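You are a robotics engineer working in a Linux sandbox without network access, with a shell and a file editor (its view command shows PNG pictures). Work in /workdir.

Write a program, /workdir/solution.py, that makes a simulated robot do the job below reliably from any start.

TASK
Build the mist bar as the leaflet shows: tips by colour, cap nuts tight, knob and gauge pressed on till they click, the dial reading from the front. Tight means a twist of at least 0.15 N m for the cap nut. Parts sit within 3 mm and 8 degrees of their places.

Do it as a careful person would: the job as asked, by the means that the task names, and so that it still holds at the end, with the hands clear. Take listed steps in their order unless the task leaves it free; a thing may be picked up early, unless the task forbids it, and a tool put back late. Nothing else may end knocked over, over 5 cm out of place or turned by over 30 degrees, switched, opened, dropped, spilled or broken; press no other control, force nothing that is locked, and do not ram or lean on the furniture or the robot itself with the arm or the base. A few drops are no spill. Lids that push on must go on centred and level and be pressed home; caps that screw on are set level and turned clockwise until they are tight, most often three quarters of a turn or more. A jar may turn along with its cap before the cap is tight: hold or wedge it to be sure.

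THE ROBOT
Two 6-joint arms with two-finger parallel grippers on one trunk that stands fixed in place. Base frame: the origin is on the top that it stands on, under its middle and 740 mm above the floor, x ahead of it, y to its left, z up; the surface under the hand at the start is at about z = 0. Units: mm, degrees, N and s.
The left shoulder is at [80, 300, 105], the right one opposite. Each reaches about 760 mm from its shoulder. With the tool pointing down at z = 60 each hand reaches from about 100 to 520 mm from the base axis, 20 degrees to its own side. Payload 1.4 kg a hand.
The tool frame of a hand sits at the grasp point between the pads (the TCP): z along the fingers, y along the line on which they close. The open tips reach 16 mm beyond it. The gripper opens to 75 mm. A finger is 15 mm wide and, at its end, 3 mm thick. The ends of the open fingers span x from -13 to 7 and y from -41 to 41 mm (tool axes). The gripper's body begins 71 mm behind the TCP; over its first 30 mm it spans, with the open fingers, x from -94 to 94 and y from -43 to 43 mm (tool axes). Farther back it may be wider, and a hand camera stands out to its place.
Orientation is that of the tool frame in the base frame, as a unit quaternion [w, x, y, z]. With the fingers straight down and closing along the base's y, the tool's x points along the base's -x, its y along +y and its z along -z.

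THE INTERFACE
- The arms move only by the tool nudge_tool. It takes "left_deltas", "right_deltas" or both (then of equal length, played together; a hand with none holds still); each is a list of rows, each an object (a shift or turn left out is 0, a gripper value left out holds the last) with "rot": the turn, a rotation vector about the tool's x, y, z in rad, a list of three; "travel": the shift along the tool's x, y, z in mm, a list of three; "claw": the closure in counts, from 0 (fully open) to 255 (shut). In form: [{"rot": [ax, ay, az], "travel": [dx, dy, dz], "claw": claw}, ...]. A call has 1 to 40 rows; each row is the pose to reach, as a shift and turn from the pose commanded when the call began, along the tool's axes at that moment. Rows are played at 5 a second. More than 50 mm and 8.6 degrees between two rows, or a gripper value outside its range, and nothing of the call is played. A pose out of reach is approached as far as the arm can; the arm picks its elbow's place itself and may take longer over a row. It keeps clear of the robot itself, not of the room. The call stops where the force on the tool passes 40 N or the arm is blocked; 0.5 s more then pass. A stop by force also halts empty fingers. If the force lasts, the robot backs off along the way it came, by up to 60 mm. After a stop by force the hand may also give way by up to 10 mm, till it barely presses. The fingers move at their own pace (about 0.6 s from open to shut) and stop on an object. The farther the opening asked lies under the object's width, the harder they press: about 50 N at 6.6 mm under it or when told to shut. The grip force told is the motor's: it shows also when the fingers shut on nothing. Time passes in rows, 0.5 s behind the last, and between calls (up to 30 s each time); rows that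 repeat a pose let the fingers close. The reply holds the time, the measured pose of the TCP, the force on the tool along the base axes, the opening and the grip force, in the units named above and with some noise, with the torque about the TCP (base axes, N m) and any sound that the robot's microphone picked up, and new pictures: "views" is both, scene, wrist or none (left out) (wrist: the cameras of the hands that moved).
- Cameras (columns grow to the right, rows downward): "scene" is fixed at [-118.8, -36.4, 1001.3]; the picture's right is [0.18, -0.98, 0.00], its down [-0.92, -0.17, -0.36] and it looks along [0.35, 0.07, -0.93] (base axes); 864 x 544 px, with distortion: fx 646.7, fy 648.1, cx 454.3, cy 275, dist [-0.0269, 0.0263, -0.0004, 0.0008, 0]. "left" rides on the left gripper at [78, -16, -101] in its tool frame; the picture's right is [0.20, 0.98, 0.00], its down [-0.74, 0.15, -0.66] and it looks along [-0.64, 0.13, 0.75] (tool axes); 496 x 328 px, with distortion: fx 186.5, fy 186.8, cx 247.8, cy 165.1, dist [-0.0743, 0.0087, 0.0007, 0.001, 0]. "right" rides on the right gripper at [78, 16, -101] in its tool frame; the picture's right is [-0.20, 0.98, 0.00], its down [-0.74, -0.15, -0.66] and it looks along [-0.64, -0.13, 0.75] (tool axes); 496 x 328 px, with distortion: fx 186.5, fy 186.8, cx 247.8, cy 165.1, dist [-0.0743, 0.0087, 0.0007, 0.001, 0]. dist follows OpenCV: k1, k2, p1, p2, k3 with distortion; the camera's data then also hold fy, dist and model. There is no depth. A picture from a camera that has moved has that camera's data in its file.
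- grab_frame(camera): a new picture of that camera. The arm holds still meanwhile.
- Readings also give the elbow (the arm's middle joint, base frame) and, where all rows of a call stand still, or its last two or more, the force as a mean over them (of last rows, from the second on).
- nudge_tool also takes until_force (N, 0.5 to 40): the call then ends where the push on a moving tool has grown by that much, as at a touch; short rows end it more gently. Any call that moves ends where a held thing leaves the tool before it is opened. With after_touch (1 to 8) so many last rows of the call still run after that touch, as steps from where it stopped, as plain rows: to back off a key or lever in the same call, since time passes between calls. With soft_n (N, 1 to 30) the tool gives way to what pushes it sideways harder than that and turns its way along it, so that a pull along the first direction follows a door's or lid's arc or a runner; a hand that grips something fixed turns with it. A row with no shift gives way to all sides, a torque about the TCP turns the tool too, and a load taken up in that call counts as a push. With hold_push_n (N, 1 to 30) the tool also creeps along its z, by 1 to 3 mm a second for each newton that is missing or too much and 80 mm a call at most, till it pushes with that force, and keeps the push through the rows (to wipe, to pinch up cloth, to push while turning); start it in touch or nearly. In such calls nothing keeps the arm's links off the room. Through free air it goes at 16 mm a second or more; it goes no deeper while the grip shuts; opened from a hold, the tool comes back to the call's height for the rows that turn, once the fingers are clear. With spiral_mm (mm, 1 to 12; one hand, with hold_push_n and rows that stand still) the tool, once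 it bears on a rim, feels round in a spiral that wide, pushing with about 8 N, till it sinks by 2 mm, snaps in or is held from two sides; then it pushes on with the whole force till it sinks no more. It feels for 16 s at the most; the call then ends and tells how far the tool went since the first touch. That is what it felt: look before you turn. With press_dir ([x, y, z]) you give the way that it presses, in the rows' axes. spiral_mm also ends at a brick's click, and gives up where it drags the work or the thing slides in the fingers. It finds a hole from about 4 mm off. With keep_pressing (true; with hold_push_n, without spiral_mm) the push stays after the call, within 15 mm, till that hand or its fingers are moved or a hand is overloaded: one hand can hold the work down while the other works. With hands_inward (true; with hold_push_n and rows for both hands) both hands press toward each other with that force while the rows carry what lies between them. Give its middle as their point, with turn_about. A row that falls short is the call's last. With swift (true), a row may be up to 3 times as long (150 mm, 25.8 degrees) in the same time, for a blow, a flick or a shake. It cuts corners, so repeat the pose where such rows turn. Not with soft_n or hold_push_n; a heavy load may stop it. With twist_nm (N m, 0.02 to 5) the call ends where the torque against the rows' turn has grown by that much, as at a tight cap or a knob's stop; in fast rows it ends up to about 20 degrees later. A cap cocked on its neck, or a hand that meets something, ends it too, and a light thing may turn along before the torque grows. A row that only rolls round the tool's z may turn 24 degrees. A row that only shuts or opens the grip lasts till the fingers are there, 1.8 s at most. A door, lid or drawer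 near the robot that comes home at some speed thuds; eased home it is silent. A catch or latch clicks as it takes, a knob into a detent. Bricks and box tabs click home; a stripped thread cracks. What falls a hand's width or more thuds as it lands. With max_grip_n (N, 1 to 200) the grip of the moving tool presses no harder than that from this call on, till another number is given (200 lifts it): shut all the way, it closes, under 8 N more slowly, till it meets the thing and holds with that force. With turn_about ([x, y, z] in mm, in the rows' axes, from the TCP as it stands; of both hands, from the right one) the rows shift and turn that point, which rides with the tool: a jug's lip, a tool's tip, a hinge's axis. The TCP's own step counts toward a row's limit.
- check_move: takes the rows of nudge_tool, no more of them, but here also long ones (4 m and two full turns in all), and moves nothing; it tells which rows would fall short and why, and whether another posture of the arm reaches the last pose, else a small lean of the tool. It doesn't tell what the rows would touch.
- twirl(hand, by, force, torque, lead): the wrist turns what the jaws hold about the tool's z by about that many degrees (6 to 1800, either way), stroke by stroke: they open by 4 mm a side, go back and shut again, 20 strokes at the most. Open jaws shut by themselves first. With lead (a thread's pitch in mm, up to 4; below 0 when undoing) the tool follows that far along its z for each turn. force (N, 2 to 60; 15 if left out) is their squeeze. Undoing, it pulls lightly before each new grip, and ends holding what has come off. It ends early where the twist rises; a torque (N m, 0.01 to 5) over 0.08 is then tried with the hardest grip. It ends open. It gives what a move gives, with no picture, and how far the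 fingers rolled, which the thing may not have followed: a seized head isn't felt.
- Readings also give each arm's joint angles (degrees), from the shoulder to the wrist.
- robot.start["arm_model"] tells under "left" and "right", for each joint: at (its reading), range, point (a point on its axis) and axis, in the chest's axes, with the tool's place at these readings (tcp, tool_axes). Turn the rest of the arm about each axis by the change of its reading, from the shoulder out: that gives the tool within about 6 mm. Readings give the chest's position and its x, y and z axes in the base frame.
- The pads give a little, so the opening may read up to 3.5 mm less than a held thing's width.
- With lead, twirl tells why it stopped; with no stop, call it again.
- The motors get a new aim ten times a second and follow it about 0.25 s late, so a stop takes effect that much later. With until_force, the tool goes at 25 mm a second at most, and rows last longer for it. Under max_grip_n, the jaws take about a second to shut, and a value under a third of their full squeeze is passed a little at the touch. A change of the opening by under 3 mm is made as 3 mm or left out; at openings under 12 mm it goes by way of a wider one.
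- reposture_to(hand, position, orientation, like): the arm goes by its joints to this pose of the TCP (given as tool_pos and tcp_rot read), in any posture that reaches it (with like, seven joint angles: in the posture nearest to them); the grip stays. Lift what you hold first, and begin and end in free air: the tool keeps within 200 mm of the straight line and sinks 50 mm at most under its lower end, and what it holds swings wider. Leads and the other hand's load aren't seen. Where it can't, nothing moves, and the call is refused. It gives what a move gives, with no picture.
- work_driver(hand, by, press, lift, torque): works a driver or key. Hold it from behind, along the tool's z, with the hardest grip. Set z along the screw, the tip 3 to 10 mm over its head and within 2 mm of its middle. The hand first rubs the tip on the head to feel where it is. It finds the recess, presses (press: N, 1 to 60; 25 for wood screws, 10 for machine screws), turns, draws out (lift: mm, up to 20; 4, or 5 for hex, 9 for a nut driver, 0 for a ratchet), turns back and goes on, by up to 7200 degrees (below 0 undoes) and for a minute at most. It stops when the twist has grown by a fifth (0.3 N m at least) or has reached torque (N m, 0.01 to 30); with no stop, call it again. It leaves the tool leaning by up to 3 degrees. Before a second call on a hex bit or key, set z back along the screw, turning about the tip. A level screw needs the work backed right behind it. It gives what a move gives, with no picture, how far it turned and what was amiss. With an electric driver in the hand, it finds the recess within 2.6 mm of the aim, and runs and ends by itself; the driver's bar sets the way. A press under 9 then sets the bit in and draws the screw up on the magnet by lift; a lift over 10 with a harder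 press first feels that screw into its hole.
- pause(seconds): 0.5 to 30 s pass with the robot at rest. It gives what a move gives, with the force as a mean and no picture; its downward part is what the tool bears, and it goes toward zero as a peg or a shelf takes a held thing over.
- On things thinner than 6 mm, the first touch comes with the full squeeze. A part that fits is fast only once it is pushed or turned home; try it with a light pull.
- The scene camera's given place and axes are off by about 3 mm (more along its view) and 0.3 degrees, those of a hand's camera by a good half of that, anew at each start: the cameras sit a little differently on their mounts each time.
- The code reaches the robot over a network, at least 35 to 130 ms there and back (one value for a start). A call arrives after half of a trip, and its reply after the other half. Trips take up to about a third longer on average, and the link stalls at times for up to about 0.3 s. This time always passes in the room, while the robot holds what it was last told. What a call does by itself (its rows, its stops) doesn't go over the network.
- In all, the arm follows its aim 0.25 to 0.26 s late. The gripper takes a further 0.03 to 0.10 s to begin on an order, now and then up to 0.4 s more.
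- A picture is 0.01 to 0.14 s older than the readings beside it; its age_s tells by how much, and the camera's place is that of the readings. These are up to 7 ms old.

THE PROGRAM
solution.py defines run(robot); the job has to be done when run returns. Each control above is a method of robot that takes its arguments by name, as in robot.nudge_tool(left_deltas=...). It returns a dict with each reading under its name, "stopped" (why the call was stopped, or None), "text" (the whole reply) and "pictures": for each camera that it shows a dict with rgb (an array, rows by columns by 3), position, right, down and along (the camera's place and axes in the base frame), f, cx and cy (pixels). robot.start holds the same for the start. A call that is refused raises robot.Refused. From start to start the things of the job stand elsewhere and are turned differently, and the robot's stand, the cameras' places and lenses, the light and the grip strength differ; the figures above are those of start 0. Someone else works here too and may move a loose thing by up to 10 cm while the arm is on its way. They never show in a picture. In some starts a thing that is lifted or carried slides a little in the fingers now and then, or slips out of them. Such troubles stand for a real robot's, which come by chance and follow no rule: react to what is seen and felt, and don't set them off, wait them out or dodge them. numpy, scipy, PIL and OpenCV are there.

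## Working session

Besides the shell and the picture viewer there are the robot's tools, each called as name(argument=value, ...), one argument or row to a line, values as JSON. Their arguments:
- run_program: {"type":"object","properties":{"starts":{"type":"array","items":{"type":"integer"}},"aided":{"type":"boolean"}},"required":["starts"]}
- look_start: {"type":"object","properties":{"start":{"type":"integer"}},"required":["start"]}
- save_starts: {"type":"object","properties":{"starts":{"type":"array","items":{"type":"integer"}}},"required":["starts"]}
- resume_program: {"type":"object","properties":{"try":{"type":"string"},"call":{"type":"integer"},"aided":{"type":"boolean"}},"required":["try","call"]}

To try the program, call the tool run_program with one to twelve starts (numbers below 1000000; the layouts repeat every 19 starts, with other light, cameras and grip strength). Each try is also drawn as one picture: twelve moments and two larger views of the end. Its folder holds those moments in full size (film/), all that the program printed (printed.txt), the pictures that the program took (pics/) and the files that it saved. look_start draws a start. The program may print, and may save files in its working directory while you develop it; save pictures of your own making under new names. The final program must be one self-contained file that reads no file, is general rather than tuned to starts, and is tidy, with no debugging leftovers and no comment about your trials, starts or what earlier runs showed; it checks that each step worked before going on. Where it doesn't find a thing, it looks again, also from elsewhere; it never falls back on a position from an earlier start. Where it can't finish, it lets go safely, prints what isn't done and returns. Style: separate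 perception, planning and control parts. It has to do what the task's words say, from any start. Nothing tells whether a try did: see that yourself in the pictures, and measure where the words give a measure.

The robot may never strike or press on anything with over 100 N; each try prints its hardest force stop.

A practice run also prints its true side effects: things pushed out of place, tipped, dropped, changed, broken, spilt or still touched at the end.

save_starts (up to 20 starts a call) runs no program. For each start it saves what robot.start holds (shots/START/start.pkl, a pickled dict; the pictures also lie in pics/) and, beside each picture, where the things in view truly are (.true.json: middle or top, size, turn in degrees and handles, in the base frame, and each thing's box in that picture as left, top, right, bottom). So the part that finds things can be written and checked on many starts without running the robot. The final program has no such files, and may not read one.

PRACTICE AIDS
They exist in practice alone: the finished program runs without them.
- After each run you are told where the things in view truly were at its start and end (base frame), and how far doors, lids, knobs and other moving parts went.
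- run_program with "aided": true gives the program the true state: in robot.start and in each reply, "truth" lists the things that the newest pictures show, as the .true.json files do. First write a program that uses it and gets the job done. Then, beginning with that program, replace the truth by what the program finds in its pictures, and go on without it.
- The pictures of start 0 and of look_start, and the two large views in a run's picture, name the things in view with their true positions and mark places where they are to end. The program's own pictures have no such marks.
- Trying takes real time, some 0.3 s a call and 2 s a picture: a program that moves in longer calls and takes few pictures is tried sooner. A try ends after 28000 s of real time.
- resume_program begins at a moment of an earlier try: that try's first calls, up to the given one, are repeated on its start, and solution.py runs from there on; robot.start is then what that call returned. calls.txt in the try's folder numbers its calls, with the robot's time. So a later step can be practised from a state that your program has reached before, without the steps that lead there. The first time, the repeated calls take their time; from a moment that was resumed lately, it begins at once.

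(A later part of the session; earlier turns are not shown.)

```bash
cd /workdir; cat src/h_skills.py src/i_handling.py
```

```text
# =============================================================================
# Control: looking around, taking parts and putting them in
# =============================================================================

# Where the left hand looks from, as x, y, z, yaw and tilt; the right hand mirrors them.
INNER_VIEWS = [(260, 300, 135, 0, 0), (230, 120, 135, 0, 0), (200, 150, 135, -100, 0), (200, 0, 130, -90, 0),
               (260, -10, 125, 35, 8)]
OUTER_VIEWS = [(320, 0, 120, -30, 10), (340, 110, 130, 0, 0), (340, 190, 130, -85, -8), (330, 330, 135, 15, 0),
               (320, 480, 130, 10, 10), (240, 490, 135, 70, 0), (170, 420, 125, 100, 0)]
VIEW_CHANGES = [(0, 0, 0, 0, 0), (-45, 35, -10, 30, 0), (30, -35, 0, -30, 10), (-70, -20, -10, -40, -10)]
PARKED = 230, 360, 140, 20, 0


def view_pose(hand, x, y, z, yaw, tilt):
    side = np.sign(hand.arm.base[1])
    return pose((x, side * y, z), pointing(side * rad(yaw), rad(tilt)))


def view_poses(hand, views, change):
    return [view_pose(hand, *view) for view in np.add(views, change)]


class Worker:
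    """Moves the two hands over the table, one at a time."""

    def __init__(self, robot):
        self.hands = [Hand(robot, side) for side in ("left", "right")]
        self.scene = Scene([hand.arm for hand in self.hands])
        self.planner = Planner(self.scene, [hand.arm for hand in self.hands])
        self.busy, self.view_changes = None, itertools.cycle(VIEW_CHANGES)

    def hand_of(self, arm):
        return next(hand for hand in self.hands if hand.arm is arm)

    def travel(self, hand, tool, held=(), **options):
        """Takes the hand over the things on the table to above a pose, after parking the other hand."""
        other = next(each for each in self.hands if each is not hand)
        if self.busy is other:
            self.travel(other, view_pose(other, *PARKED))
        self.busy = hand
        if above(hand.tool, held)[2, 3] > hand.tool[2, 3] + 6:
            hand.glide(above(hand.tool, held), 100)
        solids = self.scene.solids() + arm_solids(other.arm, other.joints, other.opening)
        end = hand.arm.solve(above(tool, held))
        path = route(hand.arm, hand.joints, end, solids)
        hand.follow(path + hand.aim_for(end) - end, 200, **options)

    def views(self, hand, tools, opening=0):
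        """Pictures from those of some tool poses that have room."""
        pictures = []
        for tool in tools:
            reached = hand.arm.tool(hand.arm.solve(tool))
            if self.scene.on_table(tool[:3, 3], 50) and room_around(hand.arm, reached[None], (0,), self.scene.solids())[0] > 15:
                with contextlib.suppress(Trouble):
                    self.travel(hand, tool, opening=opening, look=True)
                    pictures.append(hand.look())
        return pictures

    def survey(self):
        """Looks over the whole table, calibrates the arms and finds the things. Tells whether the bar was found."""
        scene, pictures = self.scene, [hand.look() for hand in self.hands]
        for change in itertools.islice(self.view_changes, len(VIEW_CHANGES)):
            for hand in self.hands:
                tools = view_poses(hand, INNER_VIEWS, change)
                pictures += self.views(hand, tools[:1], 75) + self.views(hand, tools[1:2], 20) + self.views(hand, tools[2:])
            if scene.calibrate(pictures):
                scene.leaflet = find_leaflet(top_view(pictures, 3, scene.robot_solids + scene.bar.solids()))
            for hand, order in zip(self.hands[::-1], (1, -1)):
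                pictures += self.views(hand, view_poses(hand, OUTER_VIEWS[::order], change))
            if scene.calibrate(pictures) and min(scene.port_sightings(hand.arm) for hand in self.hands) >= 8:
                trace('sightings', [scene.port_sightings(hand.arm) for hand in self.hands], 'bar yaw %.1f' % deg(heading_of(scene.bar.pose[:, 0])))  #DEV
                scene.find_fixtures(pictures)
                scene.find_parts(pictures)
                scene.refine_calibration(pictures)
                return True
        return False

    def look_again(self):
        """Forgets where the loose parts were and finds them anew, each time from other places. Returns the pictures."""
        scene, pictures = self.scene, []
        change = next(self.view_changes)
        for hand in sorted(self.hands, key=lambda hand: hand is not self.busy):
            pictures += self.views(hand, view_poses(hand, INNER_VIEWS + OUTER_VIEWS, change))
        scene.find_fixtures(pictures)
        scene.find_parts(pictures)
        return pictures

    def park(self):
        with contextlib.suppress(Trouble):
            if self.busy:
                self.travel(self.busy, view_pose(self.busy, *PARKED))


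# =============================================================================
# Control: taking a part and putting it in its place
# =============================================================================

class Handler:
    """Carries out one move of one part."""

    HOVER = 2.5          # height over a rim from which the part is aimed
    PROBE = 5.0          # how far the aim goes under a rim; the soft arm turns that into about 3 N
    CAUGHT = 2.5         # depth under the rim that shows that the part has found its way in
    NUT_TORQUE = 0.25    # N m; well over what counts as tight
    LEAST_STROKES = 9    # quarter turns that a cap nut takes before it can be home

    def __init__(self, worker, move):
        self.worker, self.scene, self.move = worker, worker.scene, move
        self.hand, self.kind, self.hold = worker.hand_of(move.arm), move.part.kind, None
        self.view = None  # the last picture with a good view of the part where it lay

    # ---- Taking, carrying and putting down

    def arrive(self, tool, held=(), opening=None):
        self.worker.travel(self.hand, tool, held, opening=opening)
        self.hand.relax()

    def sighted(self, reach):
        """The part, where the newest good view of it shows it."""
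        part, solids = self.move.part, self.scene.solids(without=self.move.part)
        if nearest_views([self.hand.look()], part.middle, solids, 1):
            self.view = self.hand.look()
        return located(part, [self.view], solids, reach) if self.view else part

    def track(self, tool, reach=6):
        """The grasp, following the part to where the hand's camera shows it."""
        case('track', self)  #DEV
        part, seen = self.move.part, self.sighted(reach)
        trace('   track %.2f' % seen.score, local(self.hand, seen.middle - part.middle), truth(self.kind, seen.middle), None if self.view is self.hand.look() else 'old')  #DEV
        if seen.score < FAIR_SCORE:
            raise Trouble(f"the {self.kind.name} is not where it was")
        tool, part.pose = seen.pose @ inverse(part.pose) @ tool, seen.pose
        return tool

    def feel_floor(self, tool):
        """The grasp, corrected in height by touching what the part rests on, if the fingertips come that near to it."""
        hand, part = self.hand, self.move.part
        floor, solids = self.scene.floor_at(part.middle), self.scene.solids(without=part)
        gap = fingertip_height(tool) - floor
        if gap > 10 or room_around(hand.arm, raised(tool, 1 - gap)[None], (self.move.opening,), solids)[0] < 0.5:
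            return tool
        hand.glide(raised(tool, 3 - gap), 40)
        hand.inch(hand.tool[:3, 3], (tool[2, 3] - gap - 7 - hand.tool[2, 3]) * Z_AXIS, SHOULDER, 4)
        error = np.clip(fingertip_height(hand.tool) - floor, -4, 4)
        trace('  floor', round(gap, 1), 'err %.1f' % error, hand.reply[hand.side + '_force'])  #DEV
        part.pose = raised(part.pose, error)
        return raised(tool, error)

    def approach(self):
        """Brings the open fingers round the part."""
        hand = self.hand
        self.arrive(self.move.grasp, opening=self.move.opening)
        tool = self.track(self.move.grasp)
        hand.glide(raised(tool, 22), 100, look=True)
        tool = self.feel_floor(self.track(tool))
        for attempt in range(6):
            miss = tool[:3, 3] - hand.tool[:3, 3]
            if attempt and norm(miss[:2]) < 1.2 and abs(miss[2]) < 0.7:
                break
            if norm(miss) > 4:
                hand.glide(tool, look=True)
            else:
                hand.inch(hand.tool[:3, 3], miss, SHOULDER + WRIST, look=True)
            tool = self.track(tool, 4)
        trace('  take tries', attempt, 'miss', miss)  #DEV

    def take(self):
        hand, part = self.hand, self.move.part
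        self.approach()
        hand.close(self.kind.grip.force)
        if abs(hand.opening - self.kind.grip.width + 1) > 3.5:
            raise Trouble(f"the fingers did not close on the {self.kind.name}")
        case('closed', self)  #DEV
        self.hold = Hold(hand.look(), self.sighted(4))
        trace('  closed %.1f' % hand.opening, 'mid', apply(self.hold.frame, self.kind.shape.middle), truth(self.kind, part.middle))  #DEV
        self.scene.loose.remove(part)
        hand.glide(raised(hand.tool, 30), 60, look=True)
        self.check_hold()
        if part.keyed:
            self.hold.frame = self.hold.frame @ flat_pose(0, 0, needle_turn([(hand.look(), self.held_pose())]))

    @property
    def holding(self):
        return self.hold is not None and self.hand.opening > self.kind.grip.width / 3

    def check_hold(self):
        """Makes sure that the part is still held, and follows any slip."""
        if not self.holding:
            raise Trouble(f"the {self.kind.name} has slipped out of the fingers")
        case('slip', self)  #DEV
        self.hold.follow_slip(self.hand.look(), self.scene.solids())

    def held_pose(self):
        """The part's pose in the newest picture."""
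        case('held', self)  #DEV
        frame = self.hold.seen_in(self.hand.look(), self.scene.solids()) if self.holding else None
        if frame is None:
            raise Trouble(f"the {self.kind.name} is not seen in the fingers")
        return frame

    def release_for(self, goals):
        """The best tool pose that brings the part, as it is held now, to one of some poses.

        On the table it is set down as near to such a pose as the arm can turn it.
        """
        for lean in rad(np.arange(0, 91, 15) if is_on_table(goals[0]) else [0]):
            cost, tool = min((self.worker.planner.release(self.move.part, self.hand.arm, inverse(self.hold.frame), goal, lean)
                              for goal in goals), key=cost_of)
            if np.isfinite(cost):
                return tool
        raise Trouble(f"the {self.kind.name} can't be set down the way it is held")

    def carry(self, goals, height):
        """Brings the part to a height above one of some poses. Returns the tool's pose for setting it there."""
        for _ in range(3):
            tool, before = self.release_for(goals), self.hold.frame
            self.arrive(raised(tool, height), [self.hold.corners()])
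            self.check_hold()
            if angle_between(before[:3, 2], self.hold.frame[:3, 2]) < rad(2):
                break
        trace('  carry', yt(tool), calls())  #DEV
        tool = shifted(tool, tool[:3, :3] @ (before - self.hold.frame)[:3, 3])
        self.hand.glide(raised(tool, height), 80, look=True)
        return tool

    def put_down(self, goals):
        """Sets the part on the table, at one of some poses."""
        hand = self.hand
        tool = self.carry(goals, 10)
        hand.glide(raised(tool, 3), 40)
        hand.inch(hand.tool[:3, 3], (tool[2, 3] - 5 - hand.tool[2, 3]) * Z_AXIS, SHOULDER, 4)
        expected = Part(self.kind, hand.tool @ self.hold.frame)
        self.let_go()
        pictures = [hand.look()]
        hand.glide(above(hand.tool), 100, look=True)
        pictures.append(hand.look())
        part = self.scene.examine(self.kind, expected.middle, pictures, likely_axis=expected.axis)
        trace('  put down', round(part.score, 2), part.axis, truth(self.kind, part.middle))  #DEV
        if part.score < FAIR_SCORE:
            raise Trouble(f"the {self.kind.name} did not stay where it was put")
        self.scene.add_loose(part, pictures)

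    def let_go(self):
        """Opens the fingers, at first just enough for the part to settle between them, and draws them off."""
        self.hold = None
        self.hand.ease()
        for spare in (1.5, 8) if self.hand.opening > 2 else ():
            self.hand.open(self.kind.grip.width + spare)
        self.hand.glide(raised(self.hand.tool, 24), 60, look=True)

    def give_up(self):
        """Frees the hand after a trouble: what it still holds goes back onto the table."""
        with contextlib.suppress(Trouble):
            self.hand.ease()
        for goals in self.worker.planner.resting_places(self.move.part) if self.holding else []:
            with contextlib.suppress(Trouble):
                if self.holding:
                    return self.put_down(goals)
        with contextlib.suppress(Trouble):
            self.let_go()

    # ---- Fitting

    def miss(self, port):
        """The part's foot, and the way from there to the middle of the rim, as the newest picture shows them."""
        frame = self.held_pose()
        mouth = self.scene.mouth(self.hand.look(), port, [(self.kind.shape, frame)])
        self.shown = frame, mouth  #DEV
        return frame[:3, 3], mouth + self.kind.fit.entry * Z_AXIS - frame[:3, 3]

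    @property
    def depth(self):
        """How far the part's foot is under the rim."""
        return self.kind.fit.entry - (self.hand.tool @ self.hold.frame)[2, 3]

    def level_axes(self):
        """Level directions along and across the camera's line of sight."""
        across = unit(self.hand.tool[:3, 1] * (1, 1, 0))
        return np.array([np.cross(across, Z_AXIS), across])

    def touch_down(self, port, aside, tolerance=0.45):
        """Aims at the rim's middle, or `aside` it, and lowers the part till it rests."""
        hand = self.hand
        for attempt in range(8):
            foot, miss = self.miss(port)
            falling = hand.slopes(foot)[SHOULDER[0]]
            across = (miss + aside @ self.level_axes() - falling * miss[2] / falling[2]) * (1, 1, 0)
            hovering = abs(miss[2] + self.HOVER) < 1.2
            if hovering and norm(across) < tolerance * (1 + attempt / 6) or attempt == 7:
                break
            if hovering and norm(across) < 2.5:
                hand.inch(foot, across, WRIST, look=True)
            else:
                hand.inch(foot, across + (miss[2] + self.HOVER) * Z_AXIS, SHOULDER + WRIST, look=True)
        trace('   hover', attempt, local(hand, miss), 'lean %.0f' % deg(angle_between(self.shown[0][:3, 2], Z_AXIS)), truth(self.kind, apply(self.shown[0], self.kind.shape.middle) - self.shown[1] + self.scene.port(port)[:3, 3] * (1, 1, 0), hand))  #DEV
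        hand.inch(foot, (miss[2] - self.PROBE - 2 * (not self.hold.height_known)) * Z_AXIS, SHOULDER, 3)

    def back_off(self, port):
        """Lifts the part off the rim on which it stands, after noting how high it sits in the fingers."""
        foot, miss = self.miss(port)
        self.hold.stands_at(self.hand.look(), self.held_pose(), foot[2] + miss[2])
        trace('   rim z %.1f' % miss[2], 'then', local(self.hand, self.miss(port)[1]), truth(self.kind, apply(self.shown[0], self.kind.shape.middle) - self.shown[1] + self.scene.port(port)[:3, 3] * (1, 1, 0), self.hand))  #DEV
        self.hand.inch(foot, self.HOVER * Z_AXIS, SHOULDER, look=True)

    def engage(self, port):
        """Gets the part started in or on its place. Tells whether that worked."""
        hand, fit = self.hand, self.kind.fit
        self.carry([self.move.goal], fit.entry - fit.seat + 10)
        hand.glide(shifted(hand.tool, self.miss(port)[1] + 5 * Z_AXIS), 40, look=True)
        search = HoleSearch()
        for _ in range(8):
            if not self.hold.height_known:
                self.touch_down(port, np.array([0, 4.0]), 1.0)
                self.back_off(port)
            self.touch_down(port, search.next_place())
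            if 0.7 < self.depth < self.CAUGHT + 1:
                hand.wiggle()
            trace('  peck %.1f' % self.depth, hand.reply[hand.side + '_force'])  #DEV
            if self.depth > self.CAUGHT:
                return True
            search.rule_out(self.level_axes() @ -self.miss(port)[1])
            shot(self, port)  #DEV
            if self.depth < 0.7:
                self.back_off(port)
            else:
                hand.inch(hand.tool[:3, 3], (self.depth + self.HOVER) * Z_AXIS, SHOULDER, look=True)
        self.hold.height_known = False
        return False

    def sink(self):
        """Lowers the engaged part as far as the fingers allow."""
        hand, fit = self.hand, self.kind.fit
        for attempt in range(4):
            short = fit.entry - fit.release - self.depth
            if short < 1 + attempt / 2 or attempt > 1 and short < 0.4 * self.depth:
                trace('  sunk', attempt, '%.1f' % short, 'tips %.1f' % apply(hand.tool, FINGERTIP)[:, 2].min(), truth(self.kind, apply(hand.tool @ self.hold.frame, self.kind.shape.middle), hand))  #DEV
                return
            hand.glide(raised(hand.tool, -short - 2), 15)
            if attempt:
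                hand.wiggle()
        raise Trouble(f"the {self.kind.name} jams")

    def snap_home(self, clicks):
        """Presses the engaged part till the hand has heard more than so many clicks."""
        self.hand.glide(raised(self.hand.tool, self.depth + self.kind.fit.seat - self.kind.fit.entry), 15)
        for force in (5, 10, 15, 19, 23, 27, 31, 34):
            if self.hand.clicks > clicks:
                trace('  snapped before', force, yaw_of(self.kind, self.hand.tool[:3, 3]))  #DEV
                return
            self.hand.press(force)
        if self.hand.clicks == clicks:
            raise Trouble(f"the {self.kind.name} does not click")

    def stroke_from(self, tool, axis):
        """Joint readings that turn the tool anticlockwise about the upright z of a frame."""
        return self.hand.arm.solve(np.array([axis @ flat_pose(0, 0, angle) @ inverse(axis) @ tool for angle in STROKE]))

    def set_on_thread(self, port):
        """Lowers the cap nut over the tip and turns it backward, so that it drops onto its thread.

        Returns the joint readings of that backward stroke.
        """
        hand, fit = self.hand, self.kind.fit
        self.carry([self.move.goal], fit.entry - fit.seat + 32)
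        for height in (28, 12, 3):
            hand.glide(shifted(hand.tool, self.miss(port)[1] + height * Z_AXIS), 40, look=True)
        foot, miss = self.miss(port)
        axis = pose(foot + miss + (fit.release - fit.entry) * Z_AXIS)
        stroke = self.stroke_from(shifted(hand.tool, axis[:3, 3] - foot), axis)
        hand.follow(hand.pushing(stroke[:1], 2), 15)
        hand.follow(hand.pushing(stroke, 2))
        if self.depth < self.CAUGHT + 1:
            hand.wiggle()
        trace('  depth %.1f' % self.depth, truth(self.kind, axis[:3, 3] + 12 * Z_AXIS, hand))  #DEV
        if self.depth < self.CAUGHT + 1:
            raise Trouble("the cap nut does not drop onto its thread")
        self.hold = None
        return stroke

    def binds_in(self, stroke):
        """Turns the cap nut clockwise with a fresh grip. Tells whether it met the full torque or threw the fingers off."""
        hand = self.hand
        hand.ease()
        hand.open(self.kind.grip.width + 9)
        hand.follow(stroke[np.abs(stroke - hand.joints).sum(1).argmin():])
        hand.close(45)
        try:
            hand.follow(hand.pushing(stroke[::-1], 2), twist_nm=self.NUT_TORQUE)
        except Stopped as stop:
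            if "torque" not in str(stop) and "left the tool" not in str(stop):
                raise
            trace('   turned %.0f' % deg(hand.joints[5] - stroke[-1, 5]), hand.opening, yaw_of(self.kind, self.move.goal[:3, 3]))  #DEV
            return True
        if len(stroke) < 7: trace('   short lag %.1f' % deg(hand.aim - hand.joints)[5], hand.opening, yaw_of(self.kind, self.move.goal[:3, 3]))  #DEV
        return hand.reply[hand.side + "_ft_torque"][2] > self.NUT_TORQUE

    def screw_tight(self, stroke, least_strokes):
        """Turns the cap nut, stroke by stroke, till it binds twice in a row or three times in all."""
        binds = []
        for count in range(20):
            binds.append(self.binds_in(stroke[-3:] if any(binds[-1:]) else stroke) and count >= least_strokes)
            if count < 1 or count > 10: trace('  stroke', count, self.hand.tool[:3, 3], yt(self.hand.tool), truth(self.kind, self.move.goal[:3, 3] + 12 * Z_AXIS, self.hand), yaw_of(self.kind, self.move.goal[:3, 3]), heard(self.hand))  #DEV
            if self.hand.opening < self.kind.grip.width / 2 and not binds[-1]:
                raise Trouble("the fingers have lost the cap nut")
            if sum(binds[-2:]) == 2 or sum(binds) == 3 or self.hand.opening < self.kind.grip.width / 2:
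                return
        raise Trouble("the cap nut does not get tight")

    def screw_on(self):
        """Tightens a cap nut that stands on its port already."""
        move = self.move
        move.grasp = move.part.pose @ inverse(move.goal) @ move.release
        self.approach()
        axis = pose(move.part.pose[:3, 3])
        self.screw_tight(self.stroke_from(raised(self.hand.tool, self.kind.fit.release - axis[2, 3]), axis), 0)
        self.scene.loose.remove(move.part)
        self.let_go()

    def install(self, port):
        """Puts the part in or on a port in the way that its kind takes."""
        clicks = self.hand.clicks
        if self.kind is NUT:
            self.screw_tight(self.set_on_thread(port), self.LEAST_STROKES)
        elif not any(self.engage(port) for _ in range(2)):
            raise Trouble(f"the {self.kind.name} does not go in")
        elif self.kind in FASTENED:
            self.snap_home(clicks)
        else:
            self.sink()
        self.let_go()
```

```bash
cd /workdir; cat src/j_job.py; cat dev_drop.py; cat dev_solution.py; cat tr.sh
```

```text
# =============================================================================
# The job
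# =============================================================================

MOVES_PER_STEP = 10


def leaflet_steps(patch_colours):
    """The steps in the leaflet's order, each a kind of part and its port."""
    tips = [TIPS[colour] for colour in patch_colours]
    nozzles = [step for kinds in ([STRAINER] * 3, [SEAL] * 3, tips, [NUT] * 3) for step in zip(kinds, NOZZLE_PORTS)]
    return nozzles + [(SPOOL, VALVE_PORT), (KNOB, VALVE_PORT), (GAUGE, GAUGE_PORT)]


def is_home(part):
    return part is not None and part.pose[2, 3] < part.kind.fit.seat + 3


def try_move(worker, move, port):
    """Carries out a move. Tells whether the part was fitted (True), put down (None) or met with trouble (False)."""
    handler = Handler(worker, move)
    trace(move.part.kind.name, port, handler.hand.side, yt(move.grasp), yt(move.release), 'cost %.1f' % move.cost, move.part.middle, '->', move.goal[:3, 3], 'call', calls())  #DEV
    try:
        if move.part.kind is NUT and flat_distance(move.part.middle, move.goal[:3, 3]) < 5 and not is_on_table(move.goal):
            handler.screw_on()
            return True
        handler.take()
        if is_on_table(move.goal):
            return handler.put_down([move.goal])
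        handler.install(port)
        return True
    except Trouble as trouble:
        print(f"Trying again, as {trouble}.")
        trace('TROUBLE', trouble, calls())  #DEV
        worker.planner.failures.append(move)
        handler.give_up()
        return False


def do_step(worker, kind, port, later_ports):
    """Brings one part to its port, finding it anew after any trouble. Tells whether it is seen to be home."""
    scene = worker.scene
    for _ in range(MOVES_PER_STEP):
        move = worker.planner.next_move(kind, [scene.seat_of(kind, each) for each in (port, *later_ports)])
        if not move: trace('NO MOVE', kind.name, [(p.middle, p.axis) for p in scene.loose if p.kind is kind])  #DEV
        fitted_now = try_move(worker, move, port) if move else False
        if fitted_now is None:
            continue
        if fitted_now: snap(worker.busy, [(kind.shape, scene.seat_of(kind, port))], scene.port(port)[:3, 3] + (0, 0, 10), 'home'); trace('  home?', truth(kind, apply(scene.seat_of(kind, port), kind.shape.middle), worker.busy), yaw_of(kind, scene.port(port)[:3, 3]))  #DEV
        if fitted_now and is_home(scene.seen_on(port, kind, [worker.busy.look()])):
            return True
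        trace('LOOK AGAIN', calls())  #DEV
        pictures = worker.look_again()
        part = scene.find_on(port, kind, pictures)
        if is_home(part) and (fitted_now or kind not in FASTENED):
            return True
        if part:
            scene.loose.append(part)
    return False


def run(robot):
    worker = Worker(robot)
    if not worker.survey():
        print("Not done: the bar was not found.")
        return
    steps, blocked = leaflet_steps(worker.scene.patch_colours), set()
    for number, (kind, port) in enumerate(steps, 1):
        later_ports = [other for each, other in steps[number:] if each is kind and other not in blocked]
        if port not in blocked and do_step(worker, kind, port, later_ports):
            worker.scene.stacks[port].append(Part(kind, worker.scene.seat_of(kind, port)))
        else:
            blocked.add(port)
            print(f"Not done: the {kind.name} on port {port + 1} from the left.")
    worker.park()
import sys
sys.path.insert(0,'/workdir')
import devkit,mist,numpy as np
from mist import *
KEEP=lambda s:s[1] in (0,2,4)
DROPS=[STRAINER,SEAL,*TIPS.values(),NUT,SPOOL,KNOB,GAUGE]
def run(robot):
    r=devkit.begin(robot);rng=np.random.default_rng(int(abs(robot.start['left_tool_pos'][2])*10));drops=list(DROPS)
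    steps=mist.leaflet_steps;mist.leaflet_steps=lambda c:[s for s in steps(c) if KEEP(s)]
    carry=Handler.carry
    def dropping(s,goals,height):
        if s.kind in drops and not is_on_table(goals[0]):
            drops.remove(s.kind);h=s.hand;a=h.tool[:3,3];b=goals[0][:3,3];p=a+(b-a)*rng.uniform(.2,.8)
            s.worker.travel(h,pose(np.r_[p[:2],30],pointing(heading_of(p-h.arm.base),rng.uniform(.2,.7))),[s.hold.corners()])
            mist.trace('FORCED DROP',s.kind.name,h.tool[:3,3]);h.open(60);h.close(20);raise Trouble('dropped')
        return carry(s,goals,height)
    Handler.carry=dropping
    nm=Planner.next_move;ini={}
    def only_dropped(s,kind,goal):
        ps=[p for p in s.scene.loose if p.kind is kind]
        if kind not in ini: ini[kind]=[p.middle for p in ps];return nm(s,kind,goal)
        new=[p for p in ps if min(norm(p.middle-m) for m in ini[kind])>8];old={p:p.score for p in ps}
        if new:
            for p in ps: p.score=1.5 if p in new else .1
        try: return nm(s,kind,goal)
        finally:
            for p in ps: p.score=old[p]
    Planner.next_move=only_dropped
    try: mist.run(r)
    finally: devkit.end()
import sys
sys.path.insert(0,'/workdir')
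import devkit,mist
def run(robot):
    r=devkit.begin(robot)
    try: mist.run(r)
    finally: devkit.end()
#!/bin/bash
# troubles with the move they belong to; $1 = run glob, $2 = lines of context
for d in runs/$1; do echo "== $d $(grep -a '^sightings' $d/log.txt)"; grep -v "torque grew" $d/log.txt | awk -v n=${2:-1} '/^[a-z ]+ [0-4] (left|right)/{m=$0} {b[NR]=$0} /TROUBLE|NO MOVE/{print m; for(i=NR-n;i<=NR;i++) print "    " b[i]}' | cut -c1-${3:-190}; done
```

```bash
cd /workdir; cat src/b_models.py; cat devkit.py
```

```text
# =============================================================================
# Models of the parts, the fixtures and the robot
# =============================================================================

@dataclass(frozen=True)
class Grip:
    """How the fingers take a part."""
    height: float   # of the place where the pads take it, from its foot
    depth: float    # how far the fingertips reach beyond that place
    width: float
    force: float
    setback: float = 0.0  # by how much that place lies toward the broad side of the pads


@dataclass(frozen=True)
class Fit:
    """The heights of a part's foot on its way onto the bar."""
    entry: float    # where it stands on a rim if it is off centre
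    release: float  # where the hand lets go
    seat: float


@dataclass(frozen=True, eq=False)
class Kind:
    """A kind of part. Its frame has z along its axis, from its foot up."""
    name: str
    count: int
    colours: tuple  # the materials by which it is found
    grip: Grip
    fit: Fit
    shape: Turned
    flange: Turned = None  # what stands out beyond the grip, and is in the way of the fingers
    socket: float = None   # the radius of the hole in its foot, where little else tells foot from top


TIP_COLOURS = ("red", "yellow", "blue")
TIPS = {colour: Kind(colour + " tip", 1, (colour,), Grip(10, 3, 11.5, 25), Fit(62, 57, 57), Turned(
    (0, 12), (3.6, 12, colour), (3.6, 0, colour), (8.4, 0, colour), (8.4, 2.5, colour), (5.6, 2.5, colour),
    (5.6, 14, colour), (3.7, 17.8, colour), (0, 17.8, colour)), cylinder(8.4, 2.5)) for colour in TIP_COLOURS}
STRAINER = Kind("strainer", 3, ("green",), Grip(24.5, 6, 17, 25), Fit(48, 33, 26), Turned(
    (0, 0), (4.3, 0, "steel"), (5.8, 1.6, "steel"), (5.8, 21.2, "steel"), (8.3, 21.2, "green"), (8.3, 26.6, "green"),
    (3.4, 26.6, "green"), (3.3, 34.8, "green"), (0, 34.8, "green")))
SEAL = Kind("seal", 3, ("black",), Grip(2, 2.4, 17, 14), Fit(62, 54, 53), Turned(
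    (3.7, 0), (8.5, 0, "black"), (8.5, 3.7, "black"), (3.7, 3.7, "black"), (3.7, 0, "black")))
NUT = Kind("cap nut", 3, ("black",), Grip(18, 6, 32, 30, 2), Fit(48, 41, 37.5), Turned(
    (11.5, 0), (15.7, 0, "black"), (15.7, 24.7, "black"), (6, 24.7, "black"), (6, 22, "black"), (11.5, 22, "black"),
    (11.5, 0, "black")), socket=11.5)
SPOOL = Kind("spool", 1, ("brass",), Grip(21, 5.5, 14, 30), Fit(48, 35, 22), Turned(
    (0, 0.5), (6.7, 0.5, "brass"), (6.9, 5.7, "brass"), (6.9, 7.7, "black"), (6.9, 17.8, "brass"), (6.9, 19.8, "black"),
    (6.9, 26, "brass"), (3, 26, "brass"), (3, 38, "brass"), (0, 38, "brass")))
KNOB = Kind("knob", 1, ("orange",), Grip(11, 6, 34, 45), Fit(60, 48, 48), Turned(
    (0, 0), (16.5, 0, "orange"), (16.5, 15.5, "orange"), (15, 18, "orange"), (0, 18, "orange")), socket=4)
GAUGE = Kind("gauge", 1, ("white", "brass"), Grip(30, 9, 40, 45), Fit(48, 34, 34), Turned(
    (0, 0), (3.7, 0, "brass"), (4.8, 2, "brass"), (4.8, 14, "brass"), (8.5, 14, "brass"), (8.5, 21, "brass"),
    (20, 22, "steel"), (19.8, 37.5, "steel"), (0, 37.5, "white")))
NEEDLE_ANGLE = rad(133)  # from the top of the dial, which is the gauge's x
KINDS = (GAUGE, KNOB, NUT, STRAINER, *TIPS.values(), SPOOL, SEAL)
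FASTENED = NUT, KNOB, GAUGE  # the others drop into place

# The bar's frame lies on the table under its middle, with x away from the robot.
BAR_TOP, PORT_TOP = 33.0, 47.0
VALVE_PORT, NOZZLE_PORTS, GAUGE_PORT = 0, (1, 2, 3), 4
PORT_PLACES = np.array([(7, y, PORT_TOP) for y in (125, 60, 0, -60, -125)])
PORT_SHAPES = [Turned(foot, (*shoulder, "brass"), (bore, 0, "brass"), (bore, -30, "brass")) for foot, shoulder, bore in (
    ((12.3, -14), (12.3, -0.2), 7.7), *[((11, -12.3), (10.2, 1.5), 6.5)] * 3, ((12.3, -14), (12.3, 0), 5.8))]
PATCH_PLACES = np.array([(-18.5, y, BAR_TOP) for y in (60, 0, -60)])
BAR_BLOCKS = [box((-25, 25), (-160, 160), (0, BAR_TOP)), box((16, 62), (82, 102), (0, 46)),
              box((16, 62), (-102, -82), (0, 46)), box((-9, 9), (160, 195), (0, 25))]


@dataclass(frozen=True)
class BoardLayout:
    """What a board carries. Its x runs along its length, and its raised strip lies at positive y."""
    holes: list   # the open ones in the strip
    pegs: list    # each a solid with its pose
    seats: list   # each a kind and where its foot is when the board holds it


BOARD_SIZE, STRIP_TOP = (170, 100), 14
BOARD_BLOCKS = [(box((-85, 85), (-50, 50), (0, 4)), pose()), (box((-85, 85), (6, 50), (0, STRIP_TOP)), pose())]
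BOARD_LAYOUTS = [
    BoardLayout([(x, 28, STRIP_TOP) for x in (-55, 0, 55)], [(cylinder(3, 17), pose((x, -26, 0))) for x in (-55, 0, 55)],
                [(SEAL, (x, -26, 12)) for x in (-55, 0, 55)]),
    BoardLayout([(-45, 28, STRIP_TOP)], [(cylinder(3, 12), pose((x, -32, 0))) for x in (-55, 0, 55)],
                [(GAUGE, (40, 28, 4))])]

# The leaflet leans back from its lower edge, which runs along its frame's y.
LEAFLET_WIDTH = 420
LEAFLET_BLOCK = Convex([(x, y, z) for y in (-LEAFLET_WIDTH / 2, LEAFLET_WIDTH / 2)
                        for x, z in ((0, 0), (195, 0), (130, 265), (195, 265))])

TABLE_HALF_WIDTH = 600  # the bar is in the table's middle
MAST, ARM_BASE = cylinder(52, 1000), (cylinder(56, 160), box((-37, 37), (-101, 101), (0, 4)))

# The gripper, in the tool's frame. A finger's pad lies in the plane y = 0.
FINGER_REACH = 16.0
FINGER_END = [(7, 0, FINGER_REACH), (-8, 0, FINGER_REACH)]  # what touches first; the tips look a little smaller
FINGERTIP = [(6.6, 0, 14.8), (-4.8, 0, 15), (6.6, 2.7, 14.8), (-4.8, 2.7, 15),
             (6.6, 0, -12), (-27, 0, -12), (6.8, 7.3, -12), (-12, 7.3, -12)]
FINGER_SHANK = FINGERTIP[4:] + [(7, 0, -62), (-76, 0, -62), (7, 28, -62), (-76, 14, -62)]
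FINGERS = {side: [Convex(np.array(corners) * (1, side, 1)) for corners in (FINGERTIP, FINGER_SHANK)]
           for side in (-1, 1)}
GRIPPER_BLOCKS = [box((-94, 8), (-45, 45), (-145, -69)), box((-100, 12), (-55, 55), (-260, -145))]
CAMERA_BLOCK = box((-16, 16), (-16, 16), (-26, 4))  # in the camera's frame


def gripper_solids(opening):
    """The gripper's solids, each with its pose in the tool's frame."""
    fingers = [(piece, pose(side * opening / 2 * Y_AXIS)) for side in FINGERS for piece in FINGERS[side]]
    return fingers + [(block, pose()) for block in GRIPPER_BLOCKS]


class Arm:
    """The joints of one arm, and how its true pose differs from what its motors read.

    `errors` holds the offset of each joint, the TCP's remaining shift in the
    start posture, the shift and turn of the camera on its mount, and how much
    more than usual the big joints and the wrist sag under the arm's weight.
    """

    OFFSETS, SHIFT, MOUNT, SOFTNESS = slice(0, 6), slice(6, 9), slice(9, 15), slice(15, 17)
    ERROR_SPREAD = np.r_[rad([0.5, 0.4, 0.4, 3.5, 2.5, 2.0]), [2.5] * 3, [1.7] * 3, [rad(0.17)] * 3, 0.3, 0.3]
    PLAY = rad([0.09, 0.04, 0.04, 0.1, 0.1, 0.07])      # what no calibration takes out
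    LINK_MASSES = np.array([0, 1.5, 1.0, 0.5, 0.4, 0.9])  # kg
    GIVE = rad([0, 0.05, 0.06, 0.47, 0.75, 0])           # per N m, unseen by the motors
    STIFFNESS = np.array([80, 80, 80, 10, 10, 10])       # N m per radian between a motor and its aim

    def __init__(self, model, chest, mount):
        real = [i for i, axis in enumerate(model["axis"]) if norm(axis) > 0.5]
        self.real = real
        self.home = rad(model["at"])[real]
        self.limits = rad(model["range"])[real].T
        self.points = apply(chest, model["point"])[real]
        self.axes = unit(np.array(model["axis"])[real] @ chest[:3, :3].T)
        self.home_tool = chest @ pose(model["tcp"], squared_up(model["tool_axes"]))
        self.twists = np.zeros((6, 4, 4))
        self.twists[:, :3, :3] = np.cross(np.eye(3), self.axes[:, None])
        self.twists[:, :3, 3] = np.cross(self.points, self.axes)
        self.base = self.points[0] * (1, 1, 0)
        self.nominal_mount = mount
        self.errors = np.zeros(len(self.ERROR_SPREAD))

    def chain(self, joints):
        """The tool's pose as read, and a point and the direction of each joint's axis."""
        angle = (joints - self.home)[..., None, None]
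        steps = np.eye(4) + np.sin(angle) * self.twists + (1 - np.cos(angle)) * (self.twists @ self.twists)
        frames = np.stack(list(itertools.accumulate(np.moveaxis(steps, -3, 0), np.matmul)), -3)
        points = (frames[..., :3, :3] @ self.points[..., None])[..., 0] + frames[..., :3, 3]
        return frames[..., -1, :, :] @ self.home_tool, points, (frames[..., :3, :3] @ self.axes[..., None])[..., 0]

    def read_tool(self, joints):
        return self.chain(joints)[0]

    def true_joints(self, joints, errors):
        tool, points, axes = self.chain(joints)
        hand = points[..., 5:, :] + 40 * tool[..., None, :3, 2]
        centres = np.concatenate([(points[..., :-1, :] + points[..., 1:, :]) / 2, hand], -2)
        moments = np.cumsum((self.LINK_MASSES[:, None] * centres)[..., ::-1, :], -2)[..., ::-1, :]
        levers = moments - np.cumsum(self.LINK_MASSES[::-1])[::-1, None] * points
        torques = (np.cross(levers, -9.81e-3 * Z_AXIS) * axes).sum(-1)
        return joints + errors[self.OFFSETS] + torques * self.GIVE * (1 + np.repeat(errors[self.SOFTNESS], 3))

    def drift(self, errors):
        """The shift that leaves the TCP's reading about right in the start posture."""
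        return errors[self.SHIFT] + (self.home_tool - self.read_tool(self.true_joints(self.home, errors)))[:3, 3]

    def tool(self, joints, errors=None):
        """The tool's true pose at these joint readings."""
        errors = self.errors if errors is None else errors
        return shifted(self.read_tool(self.true_joints(joints, errors)), self.drift(errors))

    def mount(self, errors=None):
        """The camera's true pose in the tool's frame."""
        return moved(self.nominal_mount, (self.errors if errors is None else errors)[self.MOUNT])

    def lead_for(self, joints, force, twist=0.0):
        """How far the joints' aim must lead them for the TCP to exert a force (N) and an upward twist (N m)."""
        tool, points, axes = self.chain(self.true_joints(joints, self.errors))
        return (np.cross(axes, tool[:3, 3] - points) @ force / 1000 + twist * axes[:, 2]) / self.STIFFNESS

    def usable_limits(self):
        """Readings between which both the controller and the true joints allow a joint to go."""
        offsets = self.errors[self.OFFSETS]
        return self.limits[0] - np.minimum(offsets, 0), self.limits[1] - np.maximum(offsets, 0)

    def posture_for(self, targets):
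        """Rough joints for tool poses that point more or less down."""
        azimuth = heading_of(targets[..., :3, 3] - self.base)
        joints = np.broadcast_to(self.home, azimuth.shape + (6,)).copy()
        joints[..., 0] += self.axes[0, 2] * wrap(azimuth - heading_of(self.points[3] - self.base))
        facing = heading_of(np.cross(targets[..., :3, 1], Z_AXIS))
        joints[..., 5] = wrap(facing - azimuth).clip(*self.limits[:, 5])
        return joints

    def solve_read(self, targets, joints, limits, rounds=14):
        """Joints within the limits whose readings come nearest to the targets; position counts most."""
        joints = np.array(joints)
        for _ in range(rounds):
            tool, points, axes = self.chain(joints)
            miss = np.concatenate([(targets - tool)[..., :3, 3], 15 * np.cross(
                tool[..., :3, :3], targets[..., :3, :3], axis=-2).sum(-1)], -1)
            if np.abs(miss).max() < 1e-3:
                break
            moves = np.concatenate([np.cross(axes, tool[..., None, :3, 3] - points), 30 * axes], -1)
            for _ in range(2):
                normal = moves @ np.swapaxes(moves, -1, -2) + np.eye(6)
                step = np.linalg.solve(normal, moves @ miss[..., None])[..., 0]
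                pinned = ((joints <= limits[0]) & (step < 0)) | ((joints >= limits[1]) & (step > 0))
                if not pinned.any():
                    break
                moves = moves * ~pinned[..., None]
            step /= np.maximum(1, np.abs(step).max(-1, keepdims=True) / 0.4)
            joints = (joints + step).clip(*limits)
        return joints

    def solve(self, targets, joints=None):
        """Joint readings at which the tool truly comes nearest to the targets."""
        joints = self.posture_for(targets) if joints is None else joints
        targets, (low, high) = shifted(targets, -self.drift(self.errors)), self.usable_limits()
        for rounds in (14, 3):
            error = self.true_joints(joints, self.errors) - joints
            joints = self.solve_read(targets, joints + error, (low + error, high + error), rounds) - error
        return joints
"""development only: recording wrapper, replay helpers, drawing"""
import pickle,os,time,glob
import numpy as np,cv2
import mist
from mist import *
from mont import mont
np.set_printoptions(precision=2,suppress=True,linewidth=190)
class Rec:
    def __init__(s,robot): s.r=robot;s.start=robot.start;s.log=[];s.Refused=robot.Refused;s.f=open('rgb.bin','wb');s.note('start',{},robot.start)
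    def note(s,name,k,o):
        o=dict(o)
        if o.get('pictures'):
            o['pictures']={c:dict(v) for c,v in o['pictures'].items()}
            for v in o['pictures'].values():
                a=np.ascontiguousarray(v['rgb']);v['rgb']=(s.f.tell(),a.shape);s.f.write(a.tobytes())
        s.log.append((name,k,o))
    def __getattr__(s,name):
        def f(**k):
            if len(s.log)>Dev.cap: raise SystemError('too many calls')
            o=getattr(s.r,name)(**k);s.note(name,{a:b for a,b in k.items() if 'deltas' not in a}|{'hand':k.get('hand') or ('left' if 'left_deltas' in k else 'right')},o);return o
        return f
    def save(s,name='log.pkl'): s.f.close();pickle.dump(s.log,open(name,'wb'))
    def truth(s): return merged_truth(s.log)
def load(path):
    log=pickle.load(open(path,'rb'));b=os.path.dirname(path)+'/rgb.bin'
    if os.path.exists(b):
        m=np.memmap(b,'u1','r')
        for n,k,o in log:
            for v in (o.get('pictures') or {}).values():
                at,sh=v['rgb'];v['rgb']=np.asarray(m[at:at+int(np.prod(sh))]).reshape(sh)
    return log
NAME={'green strainer':STRAINER,'black seal':SEAL,'cap nut':NUT,'brass valve spool':SPOOL,'orange valve knob':KNOB,'pressure gauge':GAUGE,**{c+' spray tip':TIPS[c] for c in TIPS}}
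def merged_truth(log):
    T=[]
    for n,k,o in log:
        for t in o.get('truth') or []:
            T=[u for u in T if not(u['name']==t['name'] and (norm(np.array(u['centre'])-t['centre'])<8 or t['name'] not in('green strainer','black seal','cap nut')))]+[t]
    return T
class Fake:
    def __init__(s,start): s.start=start
def replay(path):
    log=load(path);hands={h:Hand(Fake(log[0][2]),h) for h in('left','right')};pics=[]
    for h in hands.values(): h.picture.side=h.side;h.picture.call=0;pics.append(h.picture)
    for i,(n,k,o) in enumerate(log[1:],1):
        if 'left_tool_pos' in o:
            h=hands[k['hand']];h.take_in(o)
            if h.picture: h.picture.side=h.side;h.picture.call=i;pics.append(h.picture)
    return log,hands,pics
def draw(p,items,s=3,around=None,size=40,flip=True):
    im=cv2.resize(np.clip(p.rgb[...,::-1]*(125/p.table_colour[1]),0,255).astype('u1'),None,fx=s,fy=s,interpolation=cv2.INTER_CUBIC)
    for solid,T in items:
        if not p.lens.shows(p.pixels(apply(T,solid.middle)),-30): continue
        for u in outline_of(p,solid,T,[]).pixels: cv2.circle(im,tuple(int(v) for v in np.round(((u+.5)*s-.5)*8)),4,(255,0,255),-1,cv2.LINE_AA,3)
    if around is not None:
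        c=p.pixels(around).round().astype(int).clip(size,[495-size,327-size]);im=im[(c[1]-size)*s:(c[1]+size)*s,(c[0]-size)*s:(c[0]+size)*s]
    return im[::-1,::-1] if flip else im
def rim_fit(items):
    """items: (picture, shape, frame, others); prints dr,dz per rim"""
    from collections import defaultdict
    A=defaultdict(list)
    for p,sh,F,oth in items:
        o=outline_of(p,sh,F,oth)
        if len(o.pixels)<8: continue
        off,w=edge_offsets(p,o.pixels,o.normals,2.0)
        rr=norm(o.points[:,:2],axis=1);rad_=np.c_[unit(o.points[:,:2]),0*rr]
        jr=((p.pixels(apply(F,o.points+.01*rad_))-o.pixels)*o.normals).sum(1)/.01
        jz=((p.pixels(apply(F,o.points+.01*Z_AXIS))-o.pixels)*o.normals).sum(1)/.01
        for i in range(len(rr)):
            m=np.flatnonzero((abs(sh.profile[:,0]-rr[i])<1e-3)&(abs(sh.profile[:,1]-o.points[i,2])<1e-3))
            if len(m): A['rim',*map(float,sh.profile[m[0]])].append((jr[i],jz[i],off[i],w[i]))
            else: A['side',float(round(rr[i])),0].append((jr[i],0,off[i],w[i]))
    for k,a in sorted(A.items()):
        a=np.array(a);x=np.zeros(2)
        for _ in range(10):
            w=a[:,3]/(1+((a[:,2]-a[:,:2]@x)/.5)**2);N=a[:,:2].T@(w[:,None]*a[:,:2])+.01*np.eye(2);x=np.linalg.solve(N,a[:,:2].T@(w*a[:,2]))
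        if len(a)>20: print('   ',k,'n',len(a),'w%.2f'%a[:,3].mean(),'dr,dz',x)
def cached_scene(k):
    d=pickle.load(open(f'/workdir/tmp/scene{k}.pkl','rb'));hands={h:Hand(Fake(d['start']),h) for h in('left','right')}
    for s,h in hands.items(): h.arm.errors=d['errors'][s];h.arm.side=s
    sc=Scene([h.arm for h in hands.values()])
    sc.bar=Fixture([(b,pose()) for b in BAR_BLOCKS]+list(zip(PORT_SHAPES,map(pose,PORT_PLACES))),d['bar']);sc.leaflet=Fixture([(LEAFLET_BLOCK,pose())],d['leaf'])
    sc.boards=[Fixture(BOARD_BLOCKS+BOARD_LAYOUTS[i].pegs,p,BOARD_LAYOUTS[i]) for p,i in d['boards']];sc.loose=[Part(KINDS[i],p,1.5) for i,p in d['parts']];sc.bare_table=d['bare'];sc.patch_colours=TIP_COLOURS
    return hands,sc
def yt(T):
    yaw=heading_of(np.cross(T[:3,1],Z_AXIS));z=T[:3,2]
    return '%d/%d'%(round(deg(yaw)),round(deg(np.arctan2(z[:2]@(np.cos(yaw),np.sin(yaw)),-z[2]))))
def truth_of(r,kind,near):
    T=[t for t in (r.log[-1][2].get('truth') or []) if NAME.get(t['name']) is kind]
    if not T: return None
    t=min(T,key=lambda t:norm(np.array(t['centre'])-near));return t
def tstr(r,kind,near):
    t=truth_of(r,kind,near)
    return 'T?' if t is None or norm(np.array(t['centre'])-near)>40 else 'T%s t%d z%s'%(np.round(np.array(t['centre'])-near,1).tolist(),t['tilt'],t['foot_top_z'])

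AIMS=[]
def log_aims():
    old=Hand.play
    def play(s,path,*a,**k):
        before=s.joints.copy();ok=old(s,path,*a,**k);r=s.reply
        AIMS.append(dict(side=s.side,before=before,aim=np.array(path[-1]),q=s.joints.copy(),F=r[s.side+'_force'],M=r.get(s.side+'_mean force'),T=r[s.side+'_ft_torque'],ok=ok,k=list(k),t=r['time_s'],n=len(path)))
        return ok
    Hand.play=play

class Replay:
    Refused=RuntimeError
    def __init__(s,path): s.log=load(path);s.start=s.log[0][2];s.i=0
    def __getattr__(s,name):
        def f(**k):
            s.i+=1;assert s.log[s.i][0]==name,(s.i,name,s.log[s.i][0]);return s.log[s.i][2]
        return f
def calibrated(path,n=27):
    log,hands,pics=replay(path);sv=[p for p in pics if p.call<n]
    sc=Scene([h.arm for h in hands.values()]);sc.calibrate(sv);sc.find_fixtures(sv);sc.find_parts(sv);sc.refine_calibration(sv)
    return log,hands,{p.call:p for p in pics},sc

class Dev: r=None;log=None;shots=[];cap=2600;notes=[]
def trace(*a): print(*[x for x in a if x is not None],file=Dev.log,flush=True)
def local(hand,v):
    y=unit(hand.tool[:3,1]*(1,1,0));x=np.cross(y,Z_AXIS);return '(%.1f %.1f %.1f)'%(v@x,v@y,v[2])
def truth(kind,near,hand=None):
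    t=truth_of(Dev.r,kind,near)
    if t is None or norm(np.array(t['centre'])-near)>40: return 'T?'
    d=np.array(t['centre'])-near
    return 'T%s t%d z%d-%d'%(local(hand,d-(1.3,.3,0)) if hand else '(%.1f %.1f %.1f)'%tuple(d),t['tilt'],*t['foot_top_z'])
def snap(hand,items,c,tag):
    im=np.ascontiguousarray(draw(hand.look(),items,4,c,36));cv2.putText(im,tag,(3,18),0,.7,(0,255,255),1,cv2.LINE_AA);Dev.shots.append(im)
def shot(h,port): snap(h.hand,[(h.kind.shape,h.shown[0])],h.shown[0][:3,3],h.kind.name[:6]+' %d'%len(Dev.r.log))
def keep(tag,**k): Dev.notes.append(pickle.loads(pickle.dumps(dict(tag=tag,call=len(Dev.r.log)-1,**k))))
def calls(): return len(Dev.r.log)
def yaw_of(kind,near):
    t=truth_of(Dev.r,kind,near);return t and 'yaw %d'%t['yaw']
def heard(hand): return hand.reply['text'].partition('heard:')[2].split('\n')[0]
def begin(robot):
    Dev.r=Rec(robot);Dev.log=open('log.txt','w')
    for f in(trace,local,truth,shot,snap,yt,calls,yaw_of,heard,keep): setattr(mist,f.__name__,f)
    return Dev.r
def end():
    Dev.r.save();pickle.dump(Dev.notes,open('notes.pkl','wb'))
    if Dev.shots: mont(Dev.shots,10,'shots.png',s=.5)

def holds(run):
    """each hold of a run: dict with kind, note, and the list of (picture, note, truth)"""
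    log=load(f'/workdir/runs/{run}/log.pkl');notes=pickle.load(open(f'/workdir/runs/{run}/notes.pkl','rb'));out=[]
    def pic(h,i):
        while not (log[i][2].get('pictures') or {}).get(h.side): i-=1
        h.take_in(log[i][2]);h.picture.call=i;return h.picture
    for n in notes:
        if n['tag']=='hold':
            h=Hand(Fake(log[0][2]),n['side']);h.arm.errors=n['errors'];kind=KINDS[n['kind']]
            sc=Scene([h.arm]);sc.bar=Fixture([(b,pose()) for b in BAR_BLOCKS]+list(zip(PORT_SHAPES,map(pose,PORT_PLACES))),n['bar'])
            sc.stacks=[[Part(KINDS[k],p) for k,p in s] for s in n['stacks']]
            out.append(dict(run=run,kind=kind,note=n,scene=sc,hand=h,seq=[],log=log))
        elif n['tag']!='seen': continue
        p=pic(h,n['call'])
        if out[-1]['seq'] and out[-1]['seq'][-1][0].call==p.call: continue
        c=apply(p.tool@n['grip'],kind.shape.middle)
        T=[t for t in log[p.call][2].get('truth') or [] if NAME.get(t['name']) is kind and norm(np.array(t['centre'])-c)<40]
        out[-1]['seq'].append((p,n,min(T,key=lambda t:norm(np.array(t['centre'])-c)) if T else None))
    return out

def scene_state(sc):
    P=lambda ps:[(KINDS.index(p.kind),p.pose) for p in ps]
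    return dict(bar=sc.bar.pose,leaf=sc.leaflet and sc.leaflet.pose,boards=[(b.pose,BOARD_LAYOUTS.index(b.layout)) for b in sc.boards],loose=P(sc.loose),stacks=[P(s) for s in sc.stacks])
def scene_from(d,arms):
    sc=Scene(arms);P=lambda ps:[Part(KINDS[i],p,1.5) for i,p in ps]
    sc.bar=Fixture([(b,pose()) for b in BAR_BLOCKS]+list(zip(PORT_SHAPES,map(pose,PORT_PLACES))),d['bar']);sc.leaflet=d['leaf'] is not None and Fixture([(LEAFLET_BLOCK,pose())],d['leaf'])
    sc.boards=[Fixture(BOARD_BLOCKS+BOARD_LAYOUTS[i].pegs,p,BOARD_LAYOUTS[i]) for p,i in d['boards']];sc.loose=P(d['loose']);sc.stacks=[P(s) for s in d['stacks']]
    return sc
def case(tag,h,**k):
    h.hand.look()
    keep(tag,kind=KINDS.index(h.kind),side=h.hand.side,errors=h.hand.arm.errors,scene=scene_state(h.scene),part=h.move.part.pose,frame=h.hold and h.hold.frame,move=id(h),**k)
_begin=begin
def begin(robot):
    r=_begin(robot);mist.case=case;return r
def cases(run,tag):
    log=load(f'/workdir/runs/{run}/log.pkl');hands={s:Hand(Fake(log[0][2]),s) for s in('left','right')}
    for n in pickle.load(open(f'/workdir/runs/{run}/notes.pkl','rb')):
        if n['tag'] not in tag.split() or 'scene' not in n: continue
        h=hands[n['side']];h.arm.errors=n['errors'];i=n['call'];h.take_in(log[i][2]);p=h.picture;p.call=i;kind=KINDS[n['kind']]
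        sc=scene_from(n['scene'],[x.arm for x in hands.values()])
        part=Part(kind,n['part'] if n['frame'] is None else p.tool@n['frame']);sc.loose=[x for x in sc.loose if norm(x.pose-n['part'])>1e-6]
        T=[t for t in log[i][2].get('truth') or [] if NAME.get(t['name']) is kind and norm(np.array(t['centre'])-part.middle)<45]
        yield p,part,sc,min(T,key=lambda t:norm(np.array(t['centre'])-part.middle)) if T else None,n
```

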